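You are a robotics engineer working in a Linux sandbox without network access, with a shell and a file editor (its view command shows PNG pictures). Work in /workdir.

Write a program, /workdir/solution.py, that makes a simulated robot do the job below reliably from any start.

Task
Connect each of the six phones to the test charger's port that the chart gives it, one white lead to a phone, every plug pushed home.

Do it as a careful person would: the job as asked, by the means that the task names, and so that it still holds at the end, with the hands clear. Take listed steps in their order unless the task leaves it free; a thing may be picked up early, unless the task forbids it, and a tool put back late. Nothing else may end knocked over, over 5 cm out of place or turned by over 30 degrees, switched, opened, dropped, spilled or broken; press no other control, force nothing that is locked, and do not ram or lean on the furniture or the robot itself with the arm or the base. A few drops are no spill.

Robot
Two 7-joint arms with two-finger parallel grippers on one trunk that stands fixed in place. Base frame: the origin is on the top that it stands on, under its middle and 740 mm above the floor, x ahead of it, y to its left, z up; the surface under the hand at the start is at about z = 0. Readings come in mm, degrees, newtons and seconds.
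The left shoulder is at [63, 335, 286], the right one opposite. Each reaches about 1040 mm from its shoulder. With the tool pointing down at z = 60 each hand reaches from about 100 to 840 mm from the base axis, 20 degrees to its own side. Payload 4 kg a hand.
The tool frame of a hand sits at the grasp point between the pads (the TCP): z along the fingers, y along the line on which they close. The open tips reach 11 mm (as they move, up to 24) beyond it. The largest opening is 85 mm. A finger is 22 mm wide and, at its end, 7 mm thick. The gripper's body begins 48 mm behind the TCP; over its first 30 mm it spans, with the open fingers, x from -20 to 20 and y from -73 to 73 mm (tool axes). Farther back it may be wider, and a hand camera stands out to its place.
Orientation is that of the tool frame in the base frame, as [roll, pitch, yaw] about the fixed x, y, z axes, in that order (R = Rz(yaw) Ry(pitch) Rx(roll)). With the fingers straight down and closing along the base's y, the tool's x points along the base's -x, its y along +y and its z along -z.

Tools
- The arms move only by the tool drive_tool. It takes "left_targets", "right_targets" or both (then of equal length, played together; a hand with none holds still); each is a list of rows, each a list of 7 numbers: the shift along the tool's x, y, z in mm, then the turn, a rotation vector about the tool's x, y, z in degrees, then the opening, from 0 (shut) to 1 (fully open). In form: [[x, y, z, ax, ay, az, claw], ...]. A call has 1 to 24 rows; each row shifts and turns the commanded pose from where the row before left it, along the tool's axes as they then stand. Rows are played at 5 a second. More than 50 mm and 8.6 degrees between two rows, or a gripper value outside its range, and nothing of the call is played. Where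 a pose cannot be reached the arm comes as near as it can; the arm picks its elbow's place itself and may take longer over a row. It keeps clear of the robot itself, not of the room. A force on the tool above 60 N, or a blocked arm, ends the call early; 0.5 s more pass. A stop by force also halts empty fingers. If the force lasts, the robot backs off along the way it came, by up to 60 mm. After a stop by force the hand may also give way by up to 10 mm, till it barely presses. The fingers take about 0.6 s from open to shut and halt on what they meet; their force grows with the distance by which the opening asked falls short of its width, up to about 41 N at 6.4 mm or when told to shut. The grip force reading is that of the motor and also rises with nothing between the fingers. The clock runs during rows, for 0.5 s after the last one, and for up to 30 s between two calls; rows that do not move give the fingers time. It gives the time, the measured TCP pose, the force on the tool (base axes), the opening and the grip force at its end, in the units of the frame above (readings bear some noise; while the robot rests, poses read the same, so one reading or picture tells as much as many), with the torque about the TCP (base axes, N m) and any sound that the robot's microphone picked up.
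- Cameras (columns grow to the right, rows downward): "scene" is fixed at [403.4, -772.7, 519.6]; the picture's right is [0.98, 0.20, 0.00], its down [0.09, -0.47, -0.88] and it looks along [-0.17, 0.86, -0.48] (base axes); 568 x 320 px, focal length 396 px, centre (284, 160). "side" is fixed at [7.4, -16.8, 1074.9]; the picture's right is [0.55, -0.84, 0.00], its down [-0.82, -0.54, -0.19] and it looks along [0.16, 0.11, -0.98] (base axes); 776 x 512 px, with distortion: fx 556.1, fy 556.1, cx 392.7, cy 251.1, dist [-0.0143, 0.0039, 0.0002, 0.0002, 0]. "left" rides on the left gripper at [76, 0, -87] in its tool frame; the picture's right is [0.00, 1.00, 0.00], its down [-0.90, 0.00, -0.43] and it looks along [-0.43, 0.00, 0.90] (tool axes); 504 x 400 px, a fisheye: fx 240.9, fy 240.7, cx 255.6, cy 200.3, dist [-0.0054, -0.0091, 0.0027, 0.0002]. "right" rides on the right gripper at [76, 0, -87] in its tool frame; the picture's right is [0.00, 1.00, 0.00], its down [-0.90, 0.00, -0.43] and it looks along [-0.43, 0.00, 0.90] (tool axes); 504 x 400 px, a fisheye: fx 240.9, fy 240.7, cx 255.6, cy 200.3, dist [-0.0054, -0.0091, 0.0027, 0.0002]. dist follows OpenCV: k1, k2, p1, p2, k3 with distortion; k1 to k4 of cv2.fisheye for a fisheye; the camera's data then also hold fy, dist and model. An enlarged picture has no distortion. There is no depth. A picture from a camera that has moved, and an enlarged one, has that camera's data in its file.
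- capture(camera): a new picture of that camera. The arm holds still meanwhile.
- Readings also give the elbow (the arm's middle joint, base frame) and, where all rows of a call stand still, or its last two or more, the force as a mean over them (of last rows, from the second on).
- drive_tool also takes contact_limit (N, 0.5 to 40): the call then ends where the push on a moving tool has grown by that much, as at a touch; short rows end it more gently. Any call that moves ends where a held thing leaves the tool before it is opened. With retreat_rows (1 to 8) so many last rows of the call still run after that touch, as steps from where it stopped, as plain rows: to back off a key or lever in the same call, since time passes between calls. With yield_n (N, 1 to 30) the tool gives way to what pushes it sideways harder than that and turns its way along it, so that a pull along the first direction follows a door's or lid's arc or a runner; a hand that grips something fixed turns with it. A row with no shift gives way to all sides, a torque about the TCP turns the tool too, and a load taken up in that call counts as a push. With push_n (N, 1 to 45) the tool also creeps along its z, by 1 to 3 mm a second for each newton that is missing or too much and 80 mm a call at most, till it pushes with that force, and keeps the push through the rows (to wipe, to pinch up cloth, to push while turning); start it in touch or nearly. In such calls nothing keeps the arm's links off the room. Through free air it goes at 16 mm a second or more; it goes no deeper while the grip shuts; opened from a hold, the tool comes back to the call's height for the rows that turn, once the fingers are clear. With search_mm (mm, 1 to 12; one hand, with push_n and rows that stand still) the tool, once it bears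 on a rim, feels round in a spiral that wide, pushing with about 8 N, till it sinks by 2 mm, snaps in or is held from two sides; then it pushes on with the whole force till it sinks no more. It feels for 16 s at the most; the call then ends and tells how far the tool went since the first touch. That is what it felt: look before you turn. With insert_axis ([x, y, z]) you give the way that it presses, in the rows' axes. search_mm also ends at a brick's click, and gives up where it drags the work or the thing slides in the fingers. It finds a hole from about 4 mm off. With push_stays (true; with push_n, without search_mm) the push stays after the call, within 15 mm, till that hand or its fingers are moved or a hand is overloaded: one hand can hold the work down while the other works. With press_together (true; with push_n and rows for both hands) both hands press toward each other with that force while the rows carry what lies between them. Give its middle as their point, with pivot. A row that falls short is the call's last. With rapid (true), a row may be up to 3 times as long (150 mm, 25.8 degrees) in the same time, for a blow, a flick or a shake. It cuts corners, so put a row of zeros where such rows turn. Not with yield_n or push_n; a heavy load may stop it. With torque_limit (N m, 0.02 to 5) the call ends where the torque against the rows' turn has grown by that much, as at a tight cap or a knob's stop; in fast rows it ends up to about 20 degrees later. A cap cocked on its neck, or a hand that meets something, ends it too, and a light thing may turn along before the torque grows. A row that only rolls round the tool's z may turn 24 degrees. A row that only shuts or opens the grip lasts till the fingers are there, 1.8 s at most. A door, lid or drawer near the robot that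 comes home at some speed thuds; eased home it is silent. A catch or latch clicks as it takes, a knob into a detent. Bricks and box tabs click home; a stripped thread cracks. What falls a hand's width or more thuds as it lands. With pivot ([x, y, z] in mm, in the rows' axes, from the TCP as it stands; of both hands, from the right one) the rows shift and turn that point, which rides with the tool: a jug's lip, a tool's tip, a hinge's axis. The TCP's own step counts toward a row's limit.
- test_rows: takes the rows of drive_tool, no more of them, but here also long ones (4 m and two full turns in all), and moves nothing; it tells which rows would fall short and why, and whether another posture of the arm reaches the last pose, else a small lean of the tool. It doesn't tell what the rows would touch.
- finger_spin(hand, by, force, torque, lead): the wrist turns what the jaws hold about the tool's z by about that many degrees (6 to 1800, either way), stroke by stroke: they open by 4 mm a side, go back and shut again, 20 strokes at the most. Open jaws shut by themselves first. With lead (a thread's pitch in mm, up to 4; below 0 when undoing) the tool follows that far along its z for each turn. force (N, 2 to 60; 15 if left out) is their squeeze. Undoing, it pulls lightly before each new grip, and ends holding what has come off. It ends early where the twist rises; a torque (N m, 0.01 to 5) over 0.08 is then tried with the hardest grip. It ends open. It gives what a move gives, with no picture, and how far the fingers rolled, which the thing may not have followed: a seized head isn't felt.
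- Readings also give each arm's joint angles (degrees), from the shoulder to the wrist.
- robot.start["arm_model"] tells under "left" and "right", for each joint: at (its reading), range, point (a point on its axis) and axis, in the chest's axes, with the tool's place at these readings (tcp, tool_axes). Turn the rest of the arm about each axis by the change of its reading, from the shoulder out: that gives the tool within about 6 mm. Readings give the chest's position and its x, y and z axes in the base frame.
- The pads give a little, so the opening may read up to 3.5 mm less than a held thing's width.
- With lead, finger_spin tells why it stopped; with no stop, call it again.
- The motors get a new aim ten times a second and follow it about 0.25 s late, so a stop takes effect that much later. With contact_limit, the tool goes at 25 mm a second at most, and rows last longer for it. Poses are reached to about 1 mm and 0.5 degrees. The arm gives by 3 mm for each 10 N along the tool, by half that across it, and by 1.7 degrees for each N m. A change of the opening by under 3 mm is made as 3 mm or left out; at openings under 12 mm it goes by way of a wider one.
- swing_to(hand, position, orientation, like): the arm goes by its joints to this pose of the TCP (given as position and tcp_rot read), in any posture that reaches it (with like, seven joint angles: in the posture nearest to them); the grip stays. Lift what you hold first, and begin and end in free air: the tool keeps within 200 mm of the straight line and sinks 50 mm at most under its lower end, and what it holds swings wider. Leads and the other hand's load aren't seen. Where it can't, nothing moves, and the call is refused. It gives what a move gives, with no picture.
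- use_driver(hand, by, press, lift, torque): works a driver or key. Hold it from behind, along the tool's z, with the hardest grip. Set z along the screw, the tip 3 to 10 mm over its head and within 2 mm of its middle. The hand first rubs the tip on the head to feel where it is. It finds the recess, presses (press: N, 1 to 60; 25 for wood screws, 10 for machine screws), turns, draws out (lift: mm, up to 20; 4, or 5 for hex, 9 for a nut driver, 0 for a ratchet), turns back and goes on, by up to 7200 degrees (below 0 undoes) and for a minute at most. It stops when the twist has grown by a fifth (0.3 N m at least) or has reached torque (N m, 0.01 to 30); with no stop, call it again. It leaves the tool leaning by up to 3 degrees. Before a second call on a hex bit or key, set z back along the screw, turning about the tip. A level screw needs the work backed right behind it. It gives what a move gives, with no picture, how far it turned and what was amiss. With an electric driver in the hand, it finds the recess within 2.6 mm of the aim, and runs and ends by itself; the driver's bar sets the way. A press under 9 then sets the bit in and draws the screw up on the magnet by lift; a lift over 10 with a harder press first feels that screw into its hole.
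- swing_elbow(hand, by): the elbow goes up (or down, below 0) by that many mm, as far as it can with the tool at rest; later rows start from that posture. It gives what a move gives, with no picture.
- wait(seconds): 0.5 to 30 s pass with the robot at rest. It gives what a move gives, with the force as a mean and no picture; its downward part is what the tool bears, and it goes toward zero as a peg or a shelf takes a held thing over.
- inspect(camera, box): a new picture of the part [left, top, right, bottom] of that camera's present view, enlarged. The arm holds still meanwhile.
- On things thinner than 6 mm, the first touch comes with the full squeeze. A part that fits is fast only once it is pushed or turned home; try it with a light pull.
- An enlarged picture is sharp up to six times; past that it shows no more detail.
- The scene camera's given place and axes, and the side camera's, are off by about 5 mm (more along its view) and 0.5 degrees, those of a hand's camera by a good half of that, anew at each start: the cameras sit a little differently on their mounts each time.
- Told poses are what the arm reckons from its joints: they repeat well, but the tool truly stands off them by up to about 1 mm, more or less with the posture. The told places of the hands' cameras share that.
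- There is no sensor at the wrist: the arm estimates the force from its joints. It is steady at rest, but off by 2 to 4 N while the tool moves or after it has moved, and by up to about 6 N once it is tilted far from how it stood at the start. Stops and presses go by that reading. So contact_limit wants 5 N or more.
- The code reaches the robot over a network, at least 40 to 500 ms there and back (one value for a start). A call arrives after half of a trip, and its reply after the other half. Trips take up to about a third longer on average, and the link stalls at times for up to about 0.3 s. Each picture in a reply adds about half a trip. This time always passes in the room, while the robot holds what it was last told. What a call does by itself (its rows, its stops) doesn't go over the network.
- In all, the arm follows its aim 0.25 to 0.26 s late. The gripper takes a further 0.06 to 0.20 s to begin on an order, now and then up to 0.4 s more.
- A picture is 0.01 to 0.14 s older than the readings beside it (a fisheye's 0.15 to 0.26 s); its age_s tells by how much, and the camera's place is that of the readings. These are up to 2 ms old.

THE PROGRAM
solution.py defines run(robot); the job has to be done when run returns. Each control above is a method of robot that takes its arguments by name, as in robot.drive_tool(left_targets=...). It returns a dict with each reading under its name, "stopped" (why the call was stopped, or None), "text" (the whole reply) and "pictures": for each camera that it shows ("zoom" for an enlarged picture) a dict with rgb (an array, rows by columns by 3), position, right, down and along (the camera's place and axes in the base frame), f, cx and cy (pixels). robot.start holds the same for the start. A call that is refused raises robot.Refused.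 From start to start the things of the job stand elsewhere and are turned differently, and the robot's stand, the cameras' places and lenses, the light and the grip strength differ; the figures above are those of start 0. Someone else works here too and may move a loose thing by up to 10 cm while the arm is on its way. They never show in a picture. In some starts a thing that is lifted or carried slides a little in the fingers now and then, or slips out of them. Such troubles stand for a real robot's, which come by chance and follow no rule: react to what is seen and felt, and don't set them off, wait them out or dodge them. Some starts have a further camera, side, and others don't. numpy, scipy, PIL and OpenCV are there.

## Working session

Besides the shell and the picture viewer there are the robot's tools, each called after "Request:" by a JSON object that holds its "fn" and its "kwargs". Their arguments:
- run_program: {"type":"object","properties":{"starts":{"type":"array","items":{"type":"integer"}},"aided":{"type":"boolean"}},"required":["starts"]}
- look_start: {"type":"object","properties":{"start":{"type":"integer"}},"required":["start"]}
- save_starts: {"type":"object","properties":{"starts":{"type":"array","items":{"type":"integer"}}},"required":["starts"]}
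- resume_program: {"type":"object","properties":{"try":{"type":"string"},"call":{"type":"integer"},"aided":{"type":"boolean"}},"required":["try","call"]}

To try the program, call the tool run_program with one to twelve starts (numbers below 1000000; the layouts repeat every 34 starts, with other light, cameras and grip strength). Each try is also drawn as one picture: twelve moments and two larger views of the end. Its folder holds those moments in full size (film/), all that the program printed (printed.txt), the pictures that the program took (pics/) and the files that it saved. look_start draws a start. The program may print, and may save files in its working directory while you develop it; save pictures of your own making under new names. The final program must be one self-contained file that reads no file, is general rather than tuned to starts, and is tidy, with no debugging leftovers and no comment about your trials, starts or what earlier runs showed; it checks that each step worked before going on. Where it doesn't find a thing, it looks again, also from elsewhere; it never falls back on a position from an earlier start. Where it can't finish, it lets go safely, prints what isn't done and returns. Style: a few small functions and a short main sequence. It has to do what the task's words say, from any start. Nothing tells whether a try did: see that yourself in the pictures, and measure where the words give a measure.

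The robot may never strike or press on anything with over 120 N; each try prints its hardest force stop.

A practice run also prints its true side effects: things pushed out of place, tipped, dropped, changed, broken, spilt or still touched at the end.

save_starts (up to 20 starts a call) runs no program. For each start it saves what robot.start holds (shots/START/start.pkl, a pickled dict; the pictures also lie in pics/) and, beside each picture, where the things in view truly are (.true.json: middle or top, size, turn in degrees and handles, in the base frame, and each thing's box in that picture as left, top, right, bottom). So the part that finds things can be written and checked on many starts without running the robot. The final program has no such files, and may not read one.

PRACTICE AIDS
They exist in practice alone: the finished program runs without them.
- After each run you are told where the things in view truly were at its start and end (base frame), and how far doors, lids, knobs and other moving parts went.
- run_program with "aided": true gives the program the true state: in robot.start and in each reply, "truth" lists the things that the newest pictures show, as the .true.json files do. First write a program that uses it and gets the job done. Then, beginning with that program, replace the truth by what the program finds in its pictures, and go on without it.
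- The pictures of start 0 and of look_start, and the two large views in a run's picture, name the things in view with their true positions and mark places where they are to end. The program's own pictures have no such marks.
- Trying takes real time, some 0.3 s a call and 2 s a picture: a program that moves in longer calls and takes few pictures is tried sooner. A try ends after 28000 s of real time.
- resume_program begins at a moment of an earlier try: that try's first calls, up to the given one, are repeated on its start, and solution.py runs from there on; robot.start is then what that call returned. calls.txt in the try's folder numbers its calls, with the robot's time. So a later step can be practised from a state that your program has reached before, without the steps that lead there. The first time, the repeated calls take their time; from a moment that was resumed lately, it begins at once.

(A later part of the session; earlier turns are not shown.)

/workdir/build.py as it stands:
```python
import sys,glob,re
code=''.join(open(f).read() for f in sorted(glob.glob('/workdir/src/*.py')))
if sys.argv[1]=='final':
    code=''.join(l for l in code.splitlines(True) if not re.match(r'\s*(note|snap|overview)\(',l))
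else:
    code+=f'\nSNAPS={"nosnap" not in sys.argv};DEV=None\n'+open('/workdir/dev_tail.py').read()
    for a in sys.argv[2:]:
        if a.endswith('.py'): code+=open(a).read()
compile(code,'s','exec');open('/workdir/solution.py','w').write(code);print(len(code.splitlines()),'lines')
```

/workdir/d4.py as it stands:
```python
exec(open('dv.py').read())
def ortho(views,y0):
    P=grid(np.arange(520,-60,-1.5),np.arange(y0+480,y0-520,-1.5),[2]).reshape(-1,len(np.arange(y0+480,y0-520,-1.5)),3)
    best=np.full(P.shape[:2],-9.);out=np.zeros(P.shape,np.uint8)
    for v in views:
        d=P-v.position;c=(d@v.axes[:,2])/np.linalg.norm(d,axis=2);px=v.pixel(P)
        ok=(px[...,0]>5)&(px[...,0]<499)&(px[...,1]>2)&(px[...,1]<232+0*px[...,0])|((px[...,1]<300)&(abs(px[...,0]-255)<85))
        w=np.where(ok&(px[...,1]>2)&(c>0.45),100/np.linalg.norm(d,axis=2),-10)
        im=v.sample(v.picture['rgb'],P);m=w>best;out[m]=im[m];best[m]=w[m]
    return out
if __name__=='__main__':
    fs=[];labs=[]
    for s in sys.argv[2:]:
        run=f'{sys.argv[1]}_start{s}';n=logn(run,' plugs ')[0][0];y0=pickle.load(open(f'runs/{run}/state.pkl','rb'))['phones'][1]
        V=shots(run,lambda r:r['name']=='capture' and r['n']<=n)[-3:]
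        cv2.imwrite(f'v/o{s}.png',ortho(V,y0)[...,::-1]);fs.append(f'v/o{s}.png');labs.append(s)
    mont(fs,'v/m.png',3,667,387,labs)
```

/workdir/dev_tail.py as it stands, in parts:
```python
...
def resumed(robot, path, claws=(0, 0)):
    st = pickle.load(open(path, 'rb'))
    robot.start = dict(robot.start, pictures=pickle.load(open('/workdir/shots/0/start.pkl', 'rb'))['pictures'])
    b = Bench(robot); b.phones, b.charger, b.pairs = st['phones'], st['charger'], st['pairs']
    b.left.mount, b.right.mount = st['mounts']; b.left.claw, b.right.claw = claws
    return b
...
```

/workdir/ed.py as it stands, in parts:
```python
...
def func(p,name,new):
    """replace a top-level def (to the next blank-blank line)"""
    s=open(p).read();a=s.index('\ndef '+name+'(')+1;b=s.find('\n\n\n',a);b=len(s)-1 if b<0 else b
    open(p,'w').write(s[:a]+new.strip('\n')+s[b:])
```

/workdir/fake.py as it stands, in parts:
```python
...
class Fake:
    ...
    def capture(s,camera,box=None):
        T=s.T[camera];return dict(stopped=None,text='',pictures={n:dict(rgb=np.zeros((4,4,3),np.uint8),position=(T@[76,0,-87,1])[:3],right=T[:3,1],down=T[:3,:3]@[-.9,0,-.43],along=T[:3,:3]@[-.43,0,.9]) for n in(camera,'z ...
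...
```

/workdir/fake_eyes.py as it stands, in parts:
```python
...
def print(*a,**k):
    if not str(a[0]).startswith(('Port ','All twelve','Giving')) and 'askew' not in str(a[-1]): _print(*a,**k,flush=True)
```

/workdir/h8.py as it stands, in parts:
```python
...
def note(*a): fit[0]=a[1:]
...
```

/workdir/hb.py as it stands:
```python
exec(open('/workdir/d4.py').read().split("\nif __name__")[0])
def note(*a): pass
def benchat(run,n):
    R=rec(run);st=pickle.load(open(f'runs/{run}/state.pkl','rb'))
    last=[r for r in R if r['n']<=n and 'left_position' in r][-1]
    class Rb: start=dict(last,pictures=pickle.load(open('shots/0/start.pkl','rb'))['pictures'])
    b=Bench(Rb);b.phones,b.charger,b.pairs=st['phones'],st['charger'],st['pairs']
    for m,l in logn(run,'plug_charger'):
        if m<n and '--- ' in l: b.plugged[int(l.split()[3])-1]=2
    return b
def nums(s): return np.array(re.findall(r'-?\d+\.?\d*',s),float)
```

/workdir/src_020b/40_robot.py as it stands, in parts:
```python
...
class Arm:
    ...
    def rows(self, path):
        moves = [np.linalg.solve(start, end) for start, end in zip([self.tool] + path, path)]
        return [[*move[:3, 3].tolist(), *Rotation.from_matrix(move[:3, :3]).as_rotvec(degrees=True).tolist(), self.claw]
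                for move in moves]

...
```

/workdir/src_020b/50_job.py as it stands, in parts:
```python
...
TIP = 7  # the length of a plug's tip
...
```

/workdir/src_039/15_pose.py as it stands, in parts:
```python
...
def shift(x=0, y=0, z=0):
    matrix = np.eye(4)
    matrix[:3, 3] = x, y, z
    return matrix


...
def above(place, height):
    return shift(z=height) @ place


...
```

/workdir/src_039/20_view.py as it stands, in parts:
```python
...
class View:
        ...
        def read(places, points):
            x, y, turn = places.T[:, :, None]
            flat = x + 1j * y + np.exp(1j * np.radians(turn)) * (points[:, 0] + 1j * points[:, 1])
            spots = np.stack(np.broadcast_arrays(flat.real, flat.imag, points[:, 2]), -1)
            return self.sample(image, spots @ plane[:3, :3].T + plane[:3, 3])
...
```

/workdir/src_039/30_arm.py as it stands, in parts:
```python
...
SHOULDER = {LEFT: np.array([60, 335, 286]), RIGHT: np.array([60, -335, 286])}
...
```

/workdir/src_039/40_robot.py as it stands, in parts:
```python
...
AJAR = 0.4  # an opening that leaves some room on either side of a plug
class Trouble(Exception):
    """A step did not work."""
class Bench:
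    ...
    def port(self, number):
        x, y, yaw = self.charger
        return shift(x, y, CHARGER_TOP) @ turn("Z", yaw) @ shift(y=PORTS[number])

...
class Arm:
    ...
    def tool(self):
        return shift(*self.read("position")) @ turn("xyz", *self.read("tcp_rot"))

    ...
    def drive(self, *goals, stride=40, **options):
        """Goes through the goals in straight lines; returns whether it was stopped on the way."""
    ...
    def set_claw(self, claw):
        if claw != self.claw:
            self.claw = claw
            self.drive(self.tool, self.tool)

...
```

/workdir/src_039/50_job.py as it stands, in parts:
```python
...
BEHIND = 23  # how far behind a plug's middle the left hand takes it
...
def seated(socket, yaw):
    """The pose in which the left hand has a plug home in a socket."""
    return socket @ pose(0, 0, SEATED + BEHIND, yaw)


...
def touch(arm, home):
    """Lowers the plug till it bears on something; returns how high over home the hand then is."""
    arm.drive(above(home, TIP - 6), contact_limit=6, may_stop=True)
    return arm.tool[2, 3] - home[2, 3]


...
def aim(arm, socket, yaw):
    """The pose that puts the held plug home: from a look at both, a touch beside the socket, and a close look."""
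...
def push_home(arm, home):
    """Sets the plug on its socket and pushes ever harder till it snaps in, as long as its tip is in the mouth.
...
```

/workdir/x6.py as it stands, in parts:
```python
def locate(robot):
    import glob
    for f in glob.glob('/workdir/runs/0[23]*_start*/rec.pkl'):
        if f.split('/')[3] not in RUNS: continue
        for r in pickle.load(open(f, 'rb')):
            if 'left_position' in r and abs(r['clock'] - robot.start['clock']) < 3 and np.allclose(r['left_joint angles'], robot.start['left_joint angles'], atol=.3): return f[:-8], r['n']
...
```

```bash
cd /workdir && python3 - <<'E'
from ed import sub,func
func('src/50_job.py','push_home','''def push_home(arm, home):
    """Sets the plug on its socket and pushes ever harder, as long as its tip is in the mouth, till it is right down."""
    def snapped():
        return arm.bench.sounds.count("snap") > snaps

    def push(force):
        """Returns how deep the tip then is."""
        goal = arm.tool if snapped() else above(home, arm.tool[2, 3] - home[2, 3])
        arm.drive(*[goal] * 4, push_n=force, may_stop=True)
        note("pushed", force, (np.linalg.inv(home) @ arm.tool)[:3, 3], arm.read("contact_force"))
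        return TIP - (arm.tool[2, 3] - home[2, 3])

    snaps = arm.bench.sounds.count("snap")
    home = shift(y=(SHOULDER[arm.side][1] - home[1, 3]) / 700) @ home  # an outstretched arm strays outward as it sinks
    arm.drive(above(home, TIP + 2), stride=10)
    arm.drive(above(home, TIP + 2))
    touch(arm, home)
    note("touch", (np.linalg.inv(home) @ arm.tool)[:3, 3])
    for force in range(14, 45, 6):
        on_rim = push(force) < 1.2 and force > 14 and push(5) < 2  # the tip may still slip in while the push is eased
        if snapped() or on_rim or np.linalg.norm(arm.tool[:2, 3] - home[:2, 3]) > 3:
            break
    if not snapped():
        push(5)
    if not snapped():
        raise Trouble("the plug did not go home")
    for force in range(max(force + 6, 26), 45, 6):  # it snaps a little before it is right down
        if push(force) > TIP - 1.2:
            break
    push(5)
''')
E
cat x6.py; grep -n -- "---" runs/039_start177/log.txt | sed -n 13,18p
```

```text
def locate(robot):
    import glob
    for f in glob.glob('/workdir/runs/0[23]*_start*/rec.pkl'):
        if f.split('/')[3] not in RUNS: continue
        for r in pickle.load(open(f, 'rb')):
            if 'left_position' in r and abs(r['clock'] - robot.start['clock']) < 3 and np.allclose(r['left_joint angles'], robot.start['left_joint angles'], atol=.3): return f[:-8], r['n']
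RUNS = ['032_start130', '032_start143']
def DEV(robot):
    run, n = locate(robot); note(run, n)
    b = resumed(robot, run + '/state.pkl', [0 if robot.start[h + '_opening'] < 17 else AJAR for h in (LEFT, RIGHT)])
    port = None; count = 0
    for l in open(run + '/log.txt'):
        if l.split()[0].isdigit() and int(l.split()[0]) <= n:
            if '--- ' in l: port = int(l.split()[3]) - 1
            if 'heard: snap' in l: b.plugged[port] += 1
            if ' plugs ' in l: b.lying = list(np.array(re.findall(r'-?\d+\.?\d*', l.split('(')[1]), float).reshape(-1, 3))
    note(b.plugged)
    if b.left.tool[2, 3] < 80 and not b.left.holds: withdraw(b.left, b.left.tool); note(b.sounds); overview(b); return
    for port in [p for p in sorted(range(6), key=lambda port: -catch_spot(b, port)[1, 3]) if b.plugged[p] < 2][:1]:
        connect(b, port)
    clear(b); note('FINISHED', b.plugged)
71:188   457 --- 4 take_lead
75:208   531 --- 4 pass_first_plug
78:218   552 --- 4 catch_second_plug
82:237   626 --- 4 plug_phone
91:255   658 --- 4 pass_second_plug
94:264   676 --- 4 plug_charger
```

```bash
cd /workdir && sed -i "s/^RUNS = .*/RUNS = ['039_start177']/; s/if b.plugged\[p\] < 2\]\[:1\]/if b.plugged[p] < 2][:2]/; s/^    note(b.plugged)$/    note(b.plugged); b.left.grip = shift(z=BEHIND)/; s/runs\/0\[23\]\*/runs\/0[2-9]*/" x6.py && python3 build.py dev x6.py
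```

```text
1419 lines
```

Request:
{"fn": "resume_program", "kwargs": {"try": "039_start177", "call": 264}}

```text
start 177: the program ran to its end; ended at 986 s after 137 calls; force stops 0; side effects: none; picture: runs/040_start177/film.png
truly, at the start (base frame, mm): white charging lead middle [184.0, 178.0, 2.0]; charging lead plug middle [116.0, 91.0, 4.0], turned -27.0 degrees; charging lead plug middle [154.0, 72.0, 4.0], turned -27.0 degrees; white charging lead middle [285.0, 163.0, 4.0]; charging lead plug middle [226.0, 69.0, 4.0], turned 11.0 degrees; charging lead plug middle [267.0, 77.0, 4.0], turned 11.0 degrees; white charging lead middle [337.0, 237.0, 2.0]; charging lead plug middle [253.0, 165.0, 4.0], turned -39.0 degrees; charging lead plug middle [286.0, 139.0, 4.0], turned -39.0 degrees; white charging lead middle [224.0, -227.0, 2.0]; charging lead plug middle [191.0, -122.0, 4.0], turned 7.0 degrees; charging lead plug middle [233.0, -117.0, 4.0], turned 7.0 degrees; white charging lead middle [319.0, -232.0, 2.0]; charging lead plug middle [282.0, -128.0, 4.0], turned 8.0 degrees; charging lead plug middle [324.0, -122.0, 4.0], turned 8.0 degrees; white charging lead middle [405.0, -317.0, 2.0]
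truly, at the end (base frame, mm): white charging lead middle [398.0, 161.0, 114.0]; charging lead plug middle [388.0, 51.0, 51.0], turned -84.0 degrees; charging lead plug middle [467.0, 195.0, 159.0], turned 90.0 degrees; white charging lead middle [398.0, 47.0, 117.0]; charging lead plug middle [467.0, 35.0, 159.0], turned 90.0 degrees; charging lead plug middle [393.0, -34.0, 53.0], turned 93.0 degrees; white charging lead middle [429.0, 164.0, 119.0]; charging lead plug middle [385.0, 93.0, 51.0], turned -85.0 degrees; charging lead plug middle [469.0, 115.0, 159.0], turned 87.0 degrees; white charging lead middle [224.0, -227.0, 2.0]; charging lead plug middle [191.0, -122.0, 4.0], turned 7.0 degrees; charging lead plug middle [232.0, -117.0, 4.0], turned 6.0 degrees; white charging lead middle [315.0, -232.0, 2.0]; charging lead plug middle [282.0, -128.0, 4.0], turned 8.0 degrees; charging lead plug middle [322.0, -122.0, 4.0], turned -3.0 degrees; white charging lead middle [435.0, 42.0, 143.0]
```

```bash
cd /workdir && grep -E "touch|pushed|caught|heard|held [0-9]|TROUBLE" runs/040_start177/log.txt | cut -c1-110; python3 - <<'E'
exec(open('hb.py').read())
for r in rec('040_start177'):
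    if 12<=r['n']<=30 and 'left_position' in r:
            a=r['args'];rows=np.array(a.get('left_targets',[[0]*7]))
            print(r['n'],np.array(r['left_position']),r['left_contact_force'],r['left_ft_torque'],r['left_opening'],'rows',len(rows),round(rows[:,2].sum(),1),a.get('push_n',''),(r['stopped'] or '')[:20])
E
```

```text
  4   680 held 23.00 1.95 0.44 1.04
  6   683 held 21.99 2.62 0.07 1.08
 13   691 touch [0.12 -1.19 -5.3]
 14   692 pushed 14 [-0.21 -0.51 -2.2] [-0.60 -0.90 10.1]
 15   694   ! drive_tool  heard: snap
 15   694 pushed 20 [-0.23 -0.21 -0.31] [-1.9 0.10 20.4]
 16   695 pushed 26 [-0.13 -0.20 -0.21] [-3.3 1.6 26.3]
 17   697 pushed 5 [-0.13 -0.20 -0.31] [1.7 -4.5 3.1]
 19   700 caught low [391.0 -35.2 77.9] [1.20 -1.7 -1.30]
 22   705 caught low [389.6 -37.0 76.4] [0.40 -2.7 -2.5]
 83   876 held 22.79 1.03 1.59 1.10
 85   878 held 23.88 0.02 2.96 1.11
 92   886 touch [-0.44 0.30 -4.9]
 93   888   ! drive_tool  heard: snap
 93   888 pushed 14 [0.35 1.10 -1.27] [1.00 -2.0 8.1]
 94   889 pushed 26 [1.7 0.81 0.16] [-0.10 1.10 25.0]
 95   891 pushed 5 [0.52 1.00 0.12] [2.0 -3.0 5.6]
112   927 held 22.83 1.62 -1.93 1.03
114   930 held 22.67 1.73 -1.96 1.04
121   938 touch [0.19 0.00 -6.9]
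122   940 pushed 14 [0.05 -0.40 -5.1] [-0.80 -0.60 14.1]
123   942 pushed 20 [-0.00 -0.60 -3.3] [-2.4 0.80 19.1]
124   943   ! drive_tool  heard: snap
124   943 pushed 26 [-0.33 -0.21 -0.22] [-2.5 1.00 25.8]
125   945 pushed 32 [-0.91 -0.24 2.1] [-3.7 2.4 30.3]
126   946 pushed 5 [-0.91 -0.24 2.1] [2.0 -3.8 3.6]
12 [392.7 -36.1  80.7] [0.6, -2.0, 0.4] [0.29, 0.17, -0.09] 12.9 rows 1 0.8  
13 [392.3 -36.8  77.8] [1.2, -2.0, 0.2] [0.28, 0.16, -0.06] 12.9 rows 1 7.2  stopped in row 1 (le
14 [392.6 -36.1  74.7] [-0.6, -0.9, 10.1] [0.38, 0.27, -0.03] 12.9 rows 4 0.0 14 
15 [392.6 -35.8  72.8] [-1.9, 0.1, 20.4] [0.31, 0.35, 0.0] 12.9 rows 4 -0.0 20 
16 [392.5 -35.8  72.7] [-3.3, 1.6, 26.3] [0.36, 0.39, 0.0] 12.9 rows 4 0.0 26 
17 [392.5 -35.8  72.8] [1.7, -4.5, 3.1] [0.17, 0.18, 0.02] 12.9 rows 4 0.0 5 
18 [391.9 -34.6  70. ] [0.5, -2.8, 0.2] [0.21, 0.15, -0.01] 33.4 rows 2 -0.0  
19 [391.  -35.2  77.9] [1.2, -1.7, -1.3] [0.13, 0.19, 0.01] 33.4 rows 24 -52.5  stopped in row 7 (le
20 [392.7 -35.2  75.8] [0.8, -0.9, 0.8] [0.11, 0.05, 0.02] 33.4 rows 1 3.0  
21 [390.7 -36.2  73.4] [-0.1, -5.0, -3.0] [0.2, 0.06, -0.01] 55.1 rows 2 0.0  
22 [389.6 -37.   76.4] [0.4, -2.7, -2.5] [0.19, -0.03, -0.02] 55.5 rows 23 -49.1  stopped in row 5 (le
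23 [389.9 -37.1  74.2] [0.6, -1.9, 0.8] [0.3, -0.02, -0.03] 55.5 rows 1 3.0  
24 [389.7 -37.   74.3] [0.5, -0.9, 1.5] [0.32, -0.05, -0.04] 18.6 rows 2 0.0  
25 [391.6 -36.7 122.6] [0.5, -1.6, 0.2] [0.39, -0.08, -0.28] 18.6 rows 22 -48.2  
26 [392.2 -36.3 122.2] [0.5, -1.6, 0.2] [0.4, -0.08, -0.26] 18.6 rows 1 0.1  
27 [392.5 -36.4 192. ] [-0.6, -1.9, 1.3] [0.39, -0.16, -0.28] 18.6 rows 24 -69.1  
28 [393.  -35.8 263.9] [-0.4, -1.6, 0.2] [0.14, -0.03, -0.13] 18.6 rows 24 -71.8  
29 [393.2 -36.3 291. ] [-1.5, -2.8, 0.2] [0.31, -0.2, -0.1] 18.6 rows 9 -26.9  
```

```bash
cd /workdir; cat > x8.py <<'E'

_withdraw = withdraw
def tr(b, tag):
    r = b.robot.inspect(camera='side', box=SIDEBOX) if 'side' in b.robot.start['pictures'] and SIDEBOX else None
    r = b.robot.capture(camera='left'); r2 = b.robot.capture(camera='right')
    note(tag, b.left.tool[:3, 3], b.left.read('contact_force'), [(t['centre'], t.get('tilt')) for r_ in (r, r2) for t in r_.get('truth', []) if 'plug' in t['name'] and abs(t['centre'][1] + 35) < 8 and t['centre'][2] < 70])
SIDEBOX = None
def DEV(robot):
    run, n = locate(robot); note(run, n)
    b = resumed(robot, run + '/state.pkl', [0, AJAR]); b.plugged = [2, 2, 0, 1, 0, 0]; b.left.grip = shift(z=BEHIND)
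    left = b.left
    b.right.drive(b.right.tool @ shift(z=40)); b.right.set_claw(1)
    left.drive(above(seated(b.port(3), 180), 70))
    home = aim(left, b.port(3), 180); push_home(left, home); tr(b, 'pushed')
    b.robot.inspect(camera='right', box=[250, 60, 450, 260])
    left.set_claw(AJAR); tr(b, 'open')
    b.robot.inspect(camera='right', box=[250, 60, 450, 260])
    note(left.drive(above(home, 50), stride=2.2, contact_limit=5, may_stop=True)); tr(b, 'risen')
    b.robot.inspect(camera='right', box=[250, 60, 450, 260])
    left.drive(above(left.tool, -3)); left.set_claw(0.65); tr(b, 'wide')
    b.robot.inspect(camera='right', box=[250, 60, 450, 260])
    note(left.drive(above(home, 50), stride=2.2, contact_limit=5, may_stop=True)); tr(b, 'risen')
E
python3 build.py dev x6.py x8.py
```

```text
1441 lines
```

Request:
{"fn": "resume_program", "kwargs": {"try": "039_start177", "call": 264, "aided": true}}

```text
start 177: the program ran to its end; ended at 712 s after 37 calls; force stops 0; side effects: cr lead1 is still touched; picture: runs/041_start177/film.png
truly, at the start (base frame, mm): white charging lead middle [184.0, 178.0, 2.0]; charging lead plug middle [116.0, 91.0, 4.0], turned -27.0 degrees; charging lead plug middle [154.0, 72.0, 4.0], turned -27.0 degrees; white charging lead middle [285.0, 163.0, 4.0]; charging lead plug middle [226.0, 69.0, 4.0], turned 11.0 degrees; charging lead plug middle [267.0, 77.0, 4.0], turned 11.0 degrees; white charging lead middle [337.0, 237.0, 2.0]; charging lead plug middle [253.0, 165.0, 4.0], turned -39.0 degrees; charging lead plug middle [286.0, 139.0, 4.0], turned -39.0 degrees; white charging lead middle [224.0, -227.0, 2.0]; charging lead plug middle [191.0, -122.0, 4.0], turned 7.0 degrees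; charging lead plug middle [233.0, -117.0, 4.0], turned 7.0 degrees; white charging lead middle [319.0, -232.0, 2.0]; charging lead plug middle [282.0, -128.0, 4.0], turned 8.0 degrees; charging lead plug middle [324.0, -122.0, 4.0], turned 8.0 degrees; white charging lead middle [405.0, -317.0, 2.0]
truly, at the end (base frame, mm): white charging lead middle [398.0, 162.0, 114.0]; charging lead plug middle [388.0, 52.0, 51.0], turned -84.0 degrees; charging lead plug middle [467.0, 195.0, 159.0], turned 90.0 degrees; white charging lead middle [396.0, 56.0, 121.0]; charging lead plug middle [467.0, 35.0, 159.0], turned 91.0 degrees; charging lead plug middle [395.0, -27.0, 52.0], turned 94.0 degrees; white charging lead middle [428.0, 165.0, 119.0]; charging lead plug middle [386.0, 94.0, 51.0], turned -85.0 degrees; charging lead plug middle [467.0, 115.0, 159.0], turned 87.0 degrees; white charging lead middle [224.0, -227.0, 2.0]; charging lead plug middle [191.0, -122.0, 4.0], turned 7.0 degrees; charging lead plug middle [233.0, -117.0, 4.0], turned 7.0 degrees; white charging lead middle [319.0, -232.0, 2.0]; charging lead plug middle [282.0, -128.0, 4.0], turned 8.0 degrees; charging lead plug middle [324.0, -122.0, 4.0], turned 8.0 degrees; white charging lead middle [405.0, -317.0, 2.0]
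```

```bash
cd /workdir && cat x8.py && cat runs/041_start177/log.txt | cut -c1-260 | tail -40; ls runs/041_start177 runs/041_start177/pics | head -50
```

```text
_withdraw = withdraw
def tr(b, tag):
    r = b.robot.inspect(camera='side', box=SIDEBOX) if 'side' in b.robot.start['pictures'] and SIDEBOX else None
    r = b.robot.capture(camera='left'); r2 = b.robot.capture(camera='right')
    note(tag, b.left.tool[:3, 3], b.left.read('contact_force'), [(t['centre'], t.get('tilt')) for r_ in (r, r2) for t in r_.get('truth', []) if 'plug' in t['name'] and abs(t['centre'][1] + 35) < 8 and t['centre'][2] < 70])
SIDEBOX = None
def DEV(robot):
    run, n = locate(robot); note(run, n)
    b = resumed(robot, run + '/state.pkl', [0, AJAR]); b.plugged = [2, 2, 0, 1, 0, 0]; b.left.grip = shift(z=BEHIND)
    left = b.left
    b.right.drive(b.right.tool @ shift(z=40)); b.right.set_claw(1)
    left.drive(above(seated(b.port(3), 180), 70))
    home = aim(left, b.port(3), 180); push_home(left, home); tr(b, 'pushed')
    b.robot.inspect(camera='right', box=[250, 60, 450, 260])
    left.set_claw(AJAR); tr(b, 'open')
    b.robot.inspect(camera='right', box=[250, 60, 450, 260])
    note(left.drive(above(home, 50), stride=2.2, contact_limit=5, may_stop=True)); tr(b, 'risen')
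    b.robot.inspect(camera='right', box=[250, 60, 450, 260])
    left.drive(above(left.tool, -3)); left.set_claw(0.65); tr(b, 'wide')
    b.robot.inspect(camera='right', box=[250, 60, 450, 260])
    note(left.drive(above(home, 50), stride=2.2, contact_limit=5, may_stop=True)); tr(b, 'risen')
  0     0 /workdir/runs/039_start177 263
  5   682 socket [389.5 -36.1 38.5] 1.91
  5   682 held 23.00 1.95 0.44 1.03
  7   684 held 21.89 2.69 0.04 1.08
 11   689 close [-0.11 -0.39 0.00] 3.08
 14   692 touch [-0.93 -0.30 -5.3]
 15   694 pushed 14 [-0.63 -0.28 -4.2] [-0.60 1.40 14.4]
 16   696   ! drive_tool  heard: snap
 16   696 pushed 20 [-0.41 -0.47 -0.61] [-1.8 3.1 18.2]
 17   697 pushed 26 [-0.52 -0.38 -0.51] [-3.5 5.3 25.7]
 18   698 pushed 5 [-0.42 -0.27 -0.51] [1.10 -0.40 4.6]
 20   698 pushed [392.5 -36.0 72.9] [1.10 -0.40 4.6] (((391.00 -36.00 51.00) 2) ((391.00 -36.00 51.00) 2))
 24   701 open [392.1 -36.1 72.4] [0.80 -2.1 -1.00] (((391.00 -35.00 51.00) 4) ((391.00 -35.00 51.00) 4))
 26   705 True
 28   705 risen [389.9 -35.5 78.6] [-0.80 -1.9 -2.0] (((392.00 -33.00 52.00) 9) ((392.00 -33.00 52.00) 9))
 33   708 wide [389.6 -37.1 74.1] [-0.80 -4.7 -3.6] (((392.00 -31.00 52.00) 17) ((392.00 -31.00 52.00) 17))
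 35   711 True
 37   711 risen [389.6 -36.2 77.1] [0.40 -3.2 -2.8] ()
 37   711 END real 162.39
runs/041_start177:
calls.txt
film
film.png
log.txt
pics
printed.txt
rec.pkl
solution.py

runs/041_start177/pics:
316_zoom.json
316_zoom.png
322_zoom.json
322_zoom.png
330_left.json
330_left.png
331_right.json
331_right.png
332_zoom.json
332_zoom.png
334_left.json
334_left.png
335_right.json
335_right.png
336_zoom.json
336_zoom.png
338_left.json
338_left.png
339_right.json
339_right.png
340_zoom.json
340_zoom.png
343_left.json
343_left.png
344_right.json
344_right.png
345_zoom.json
345_zoom.png
348_left.json
348_left.png
349_right.json
349_right.png
```

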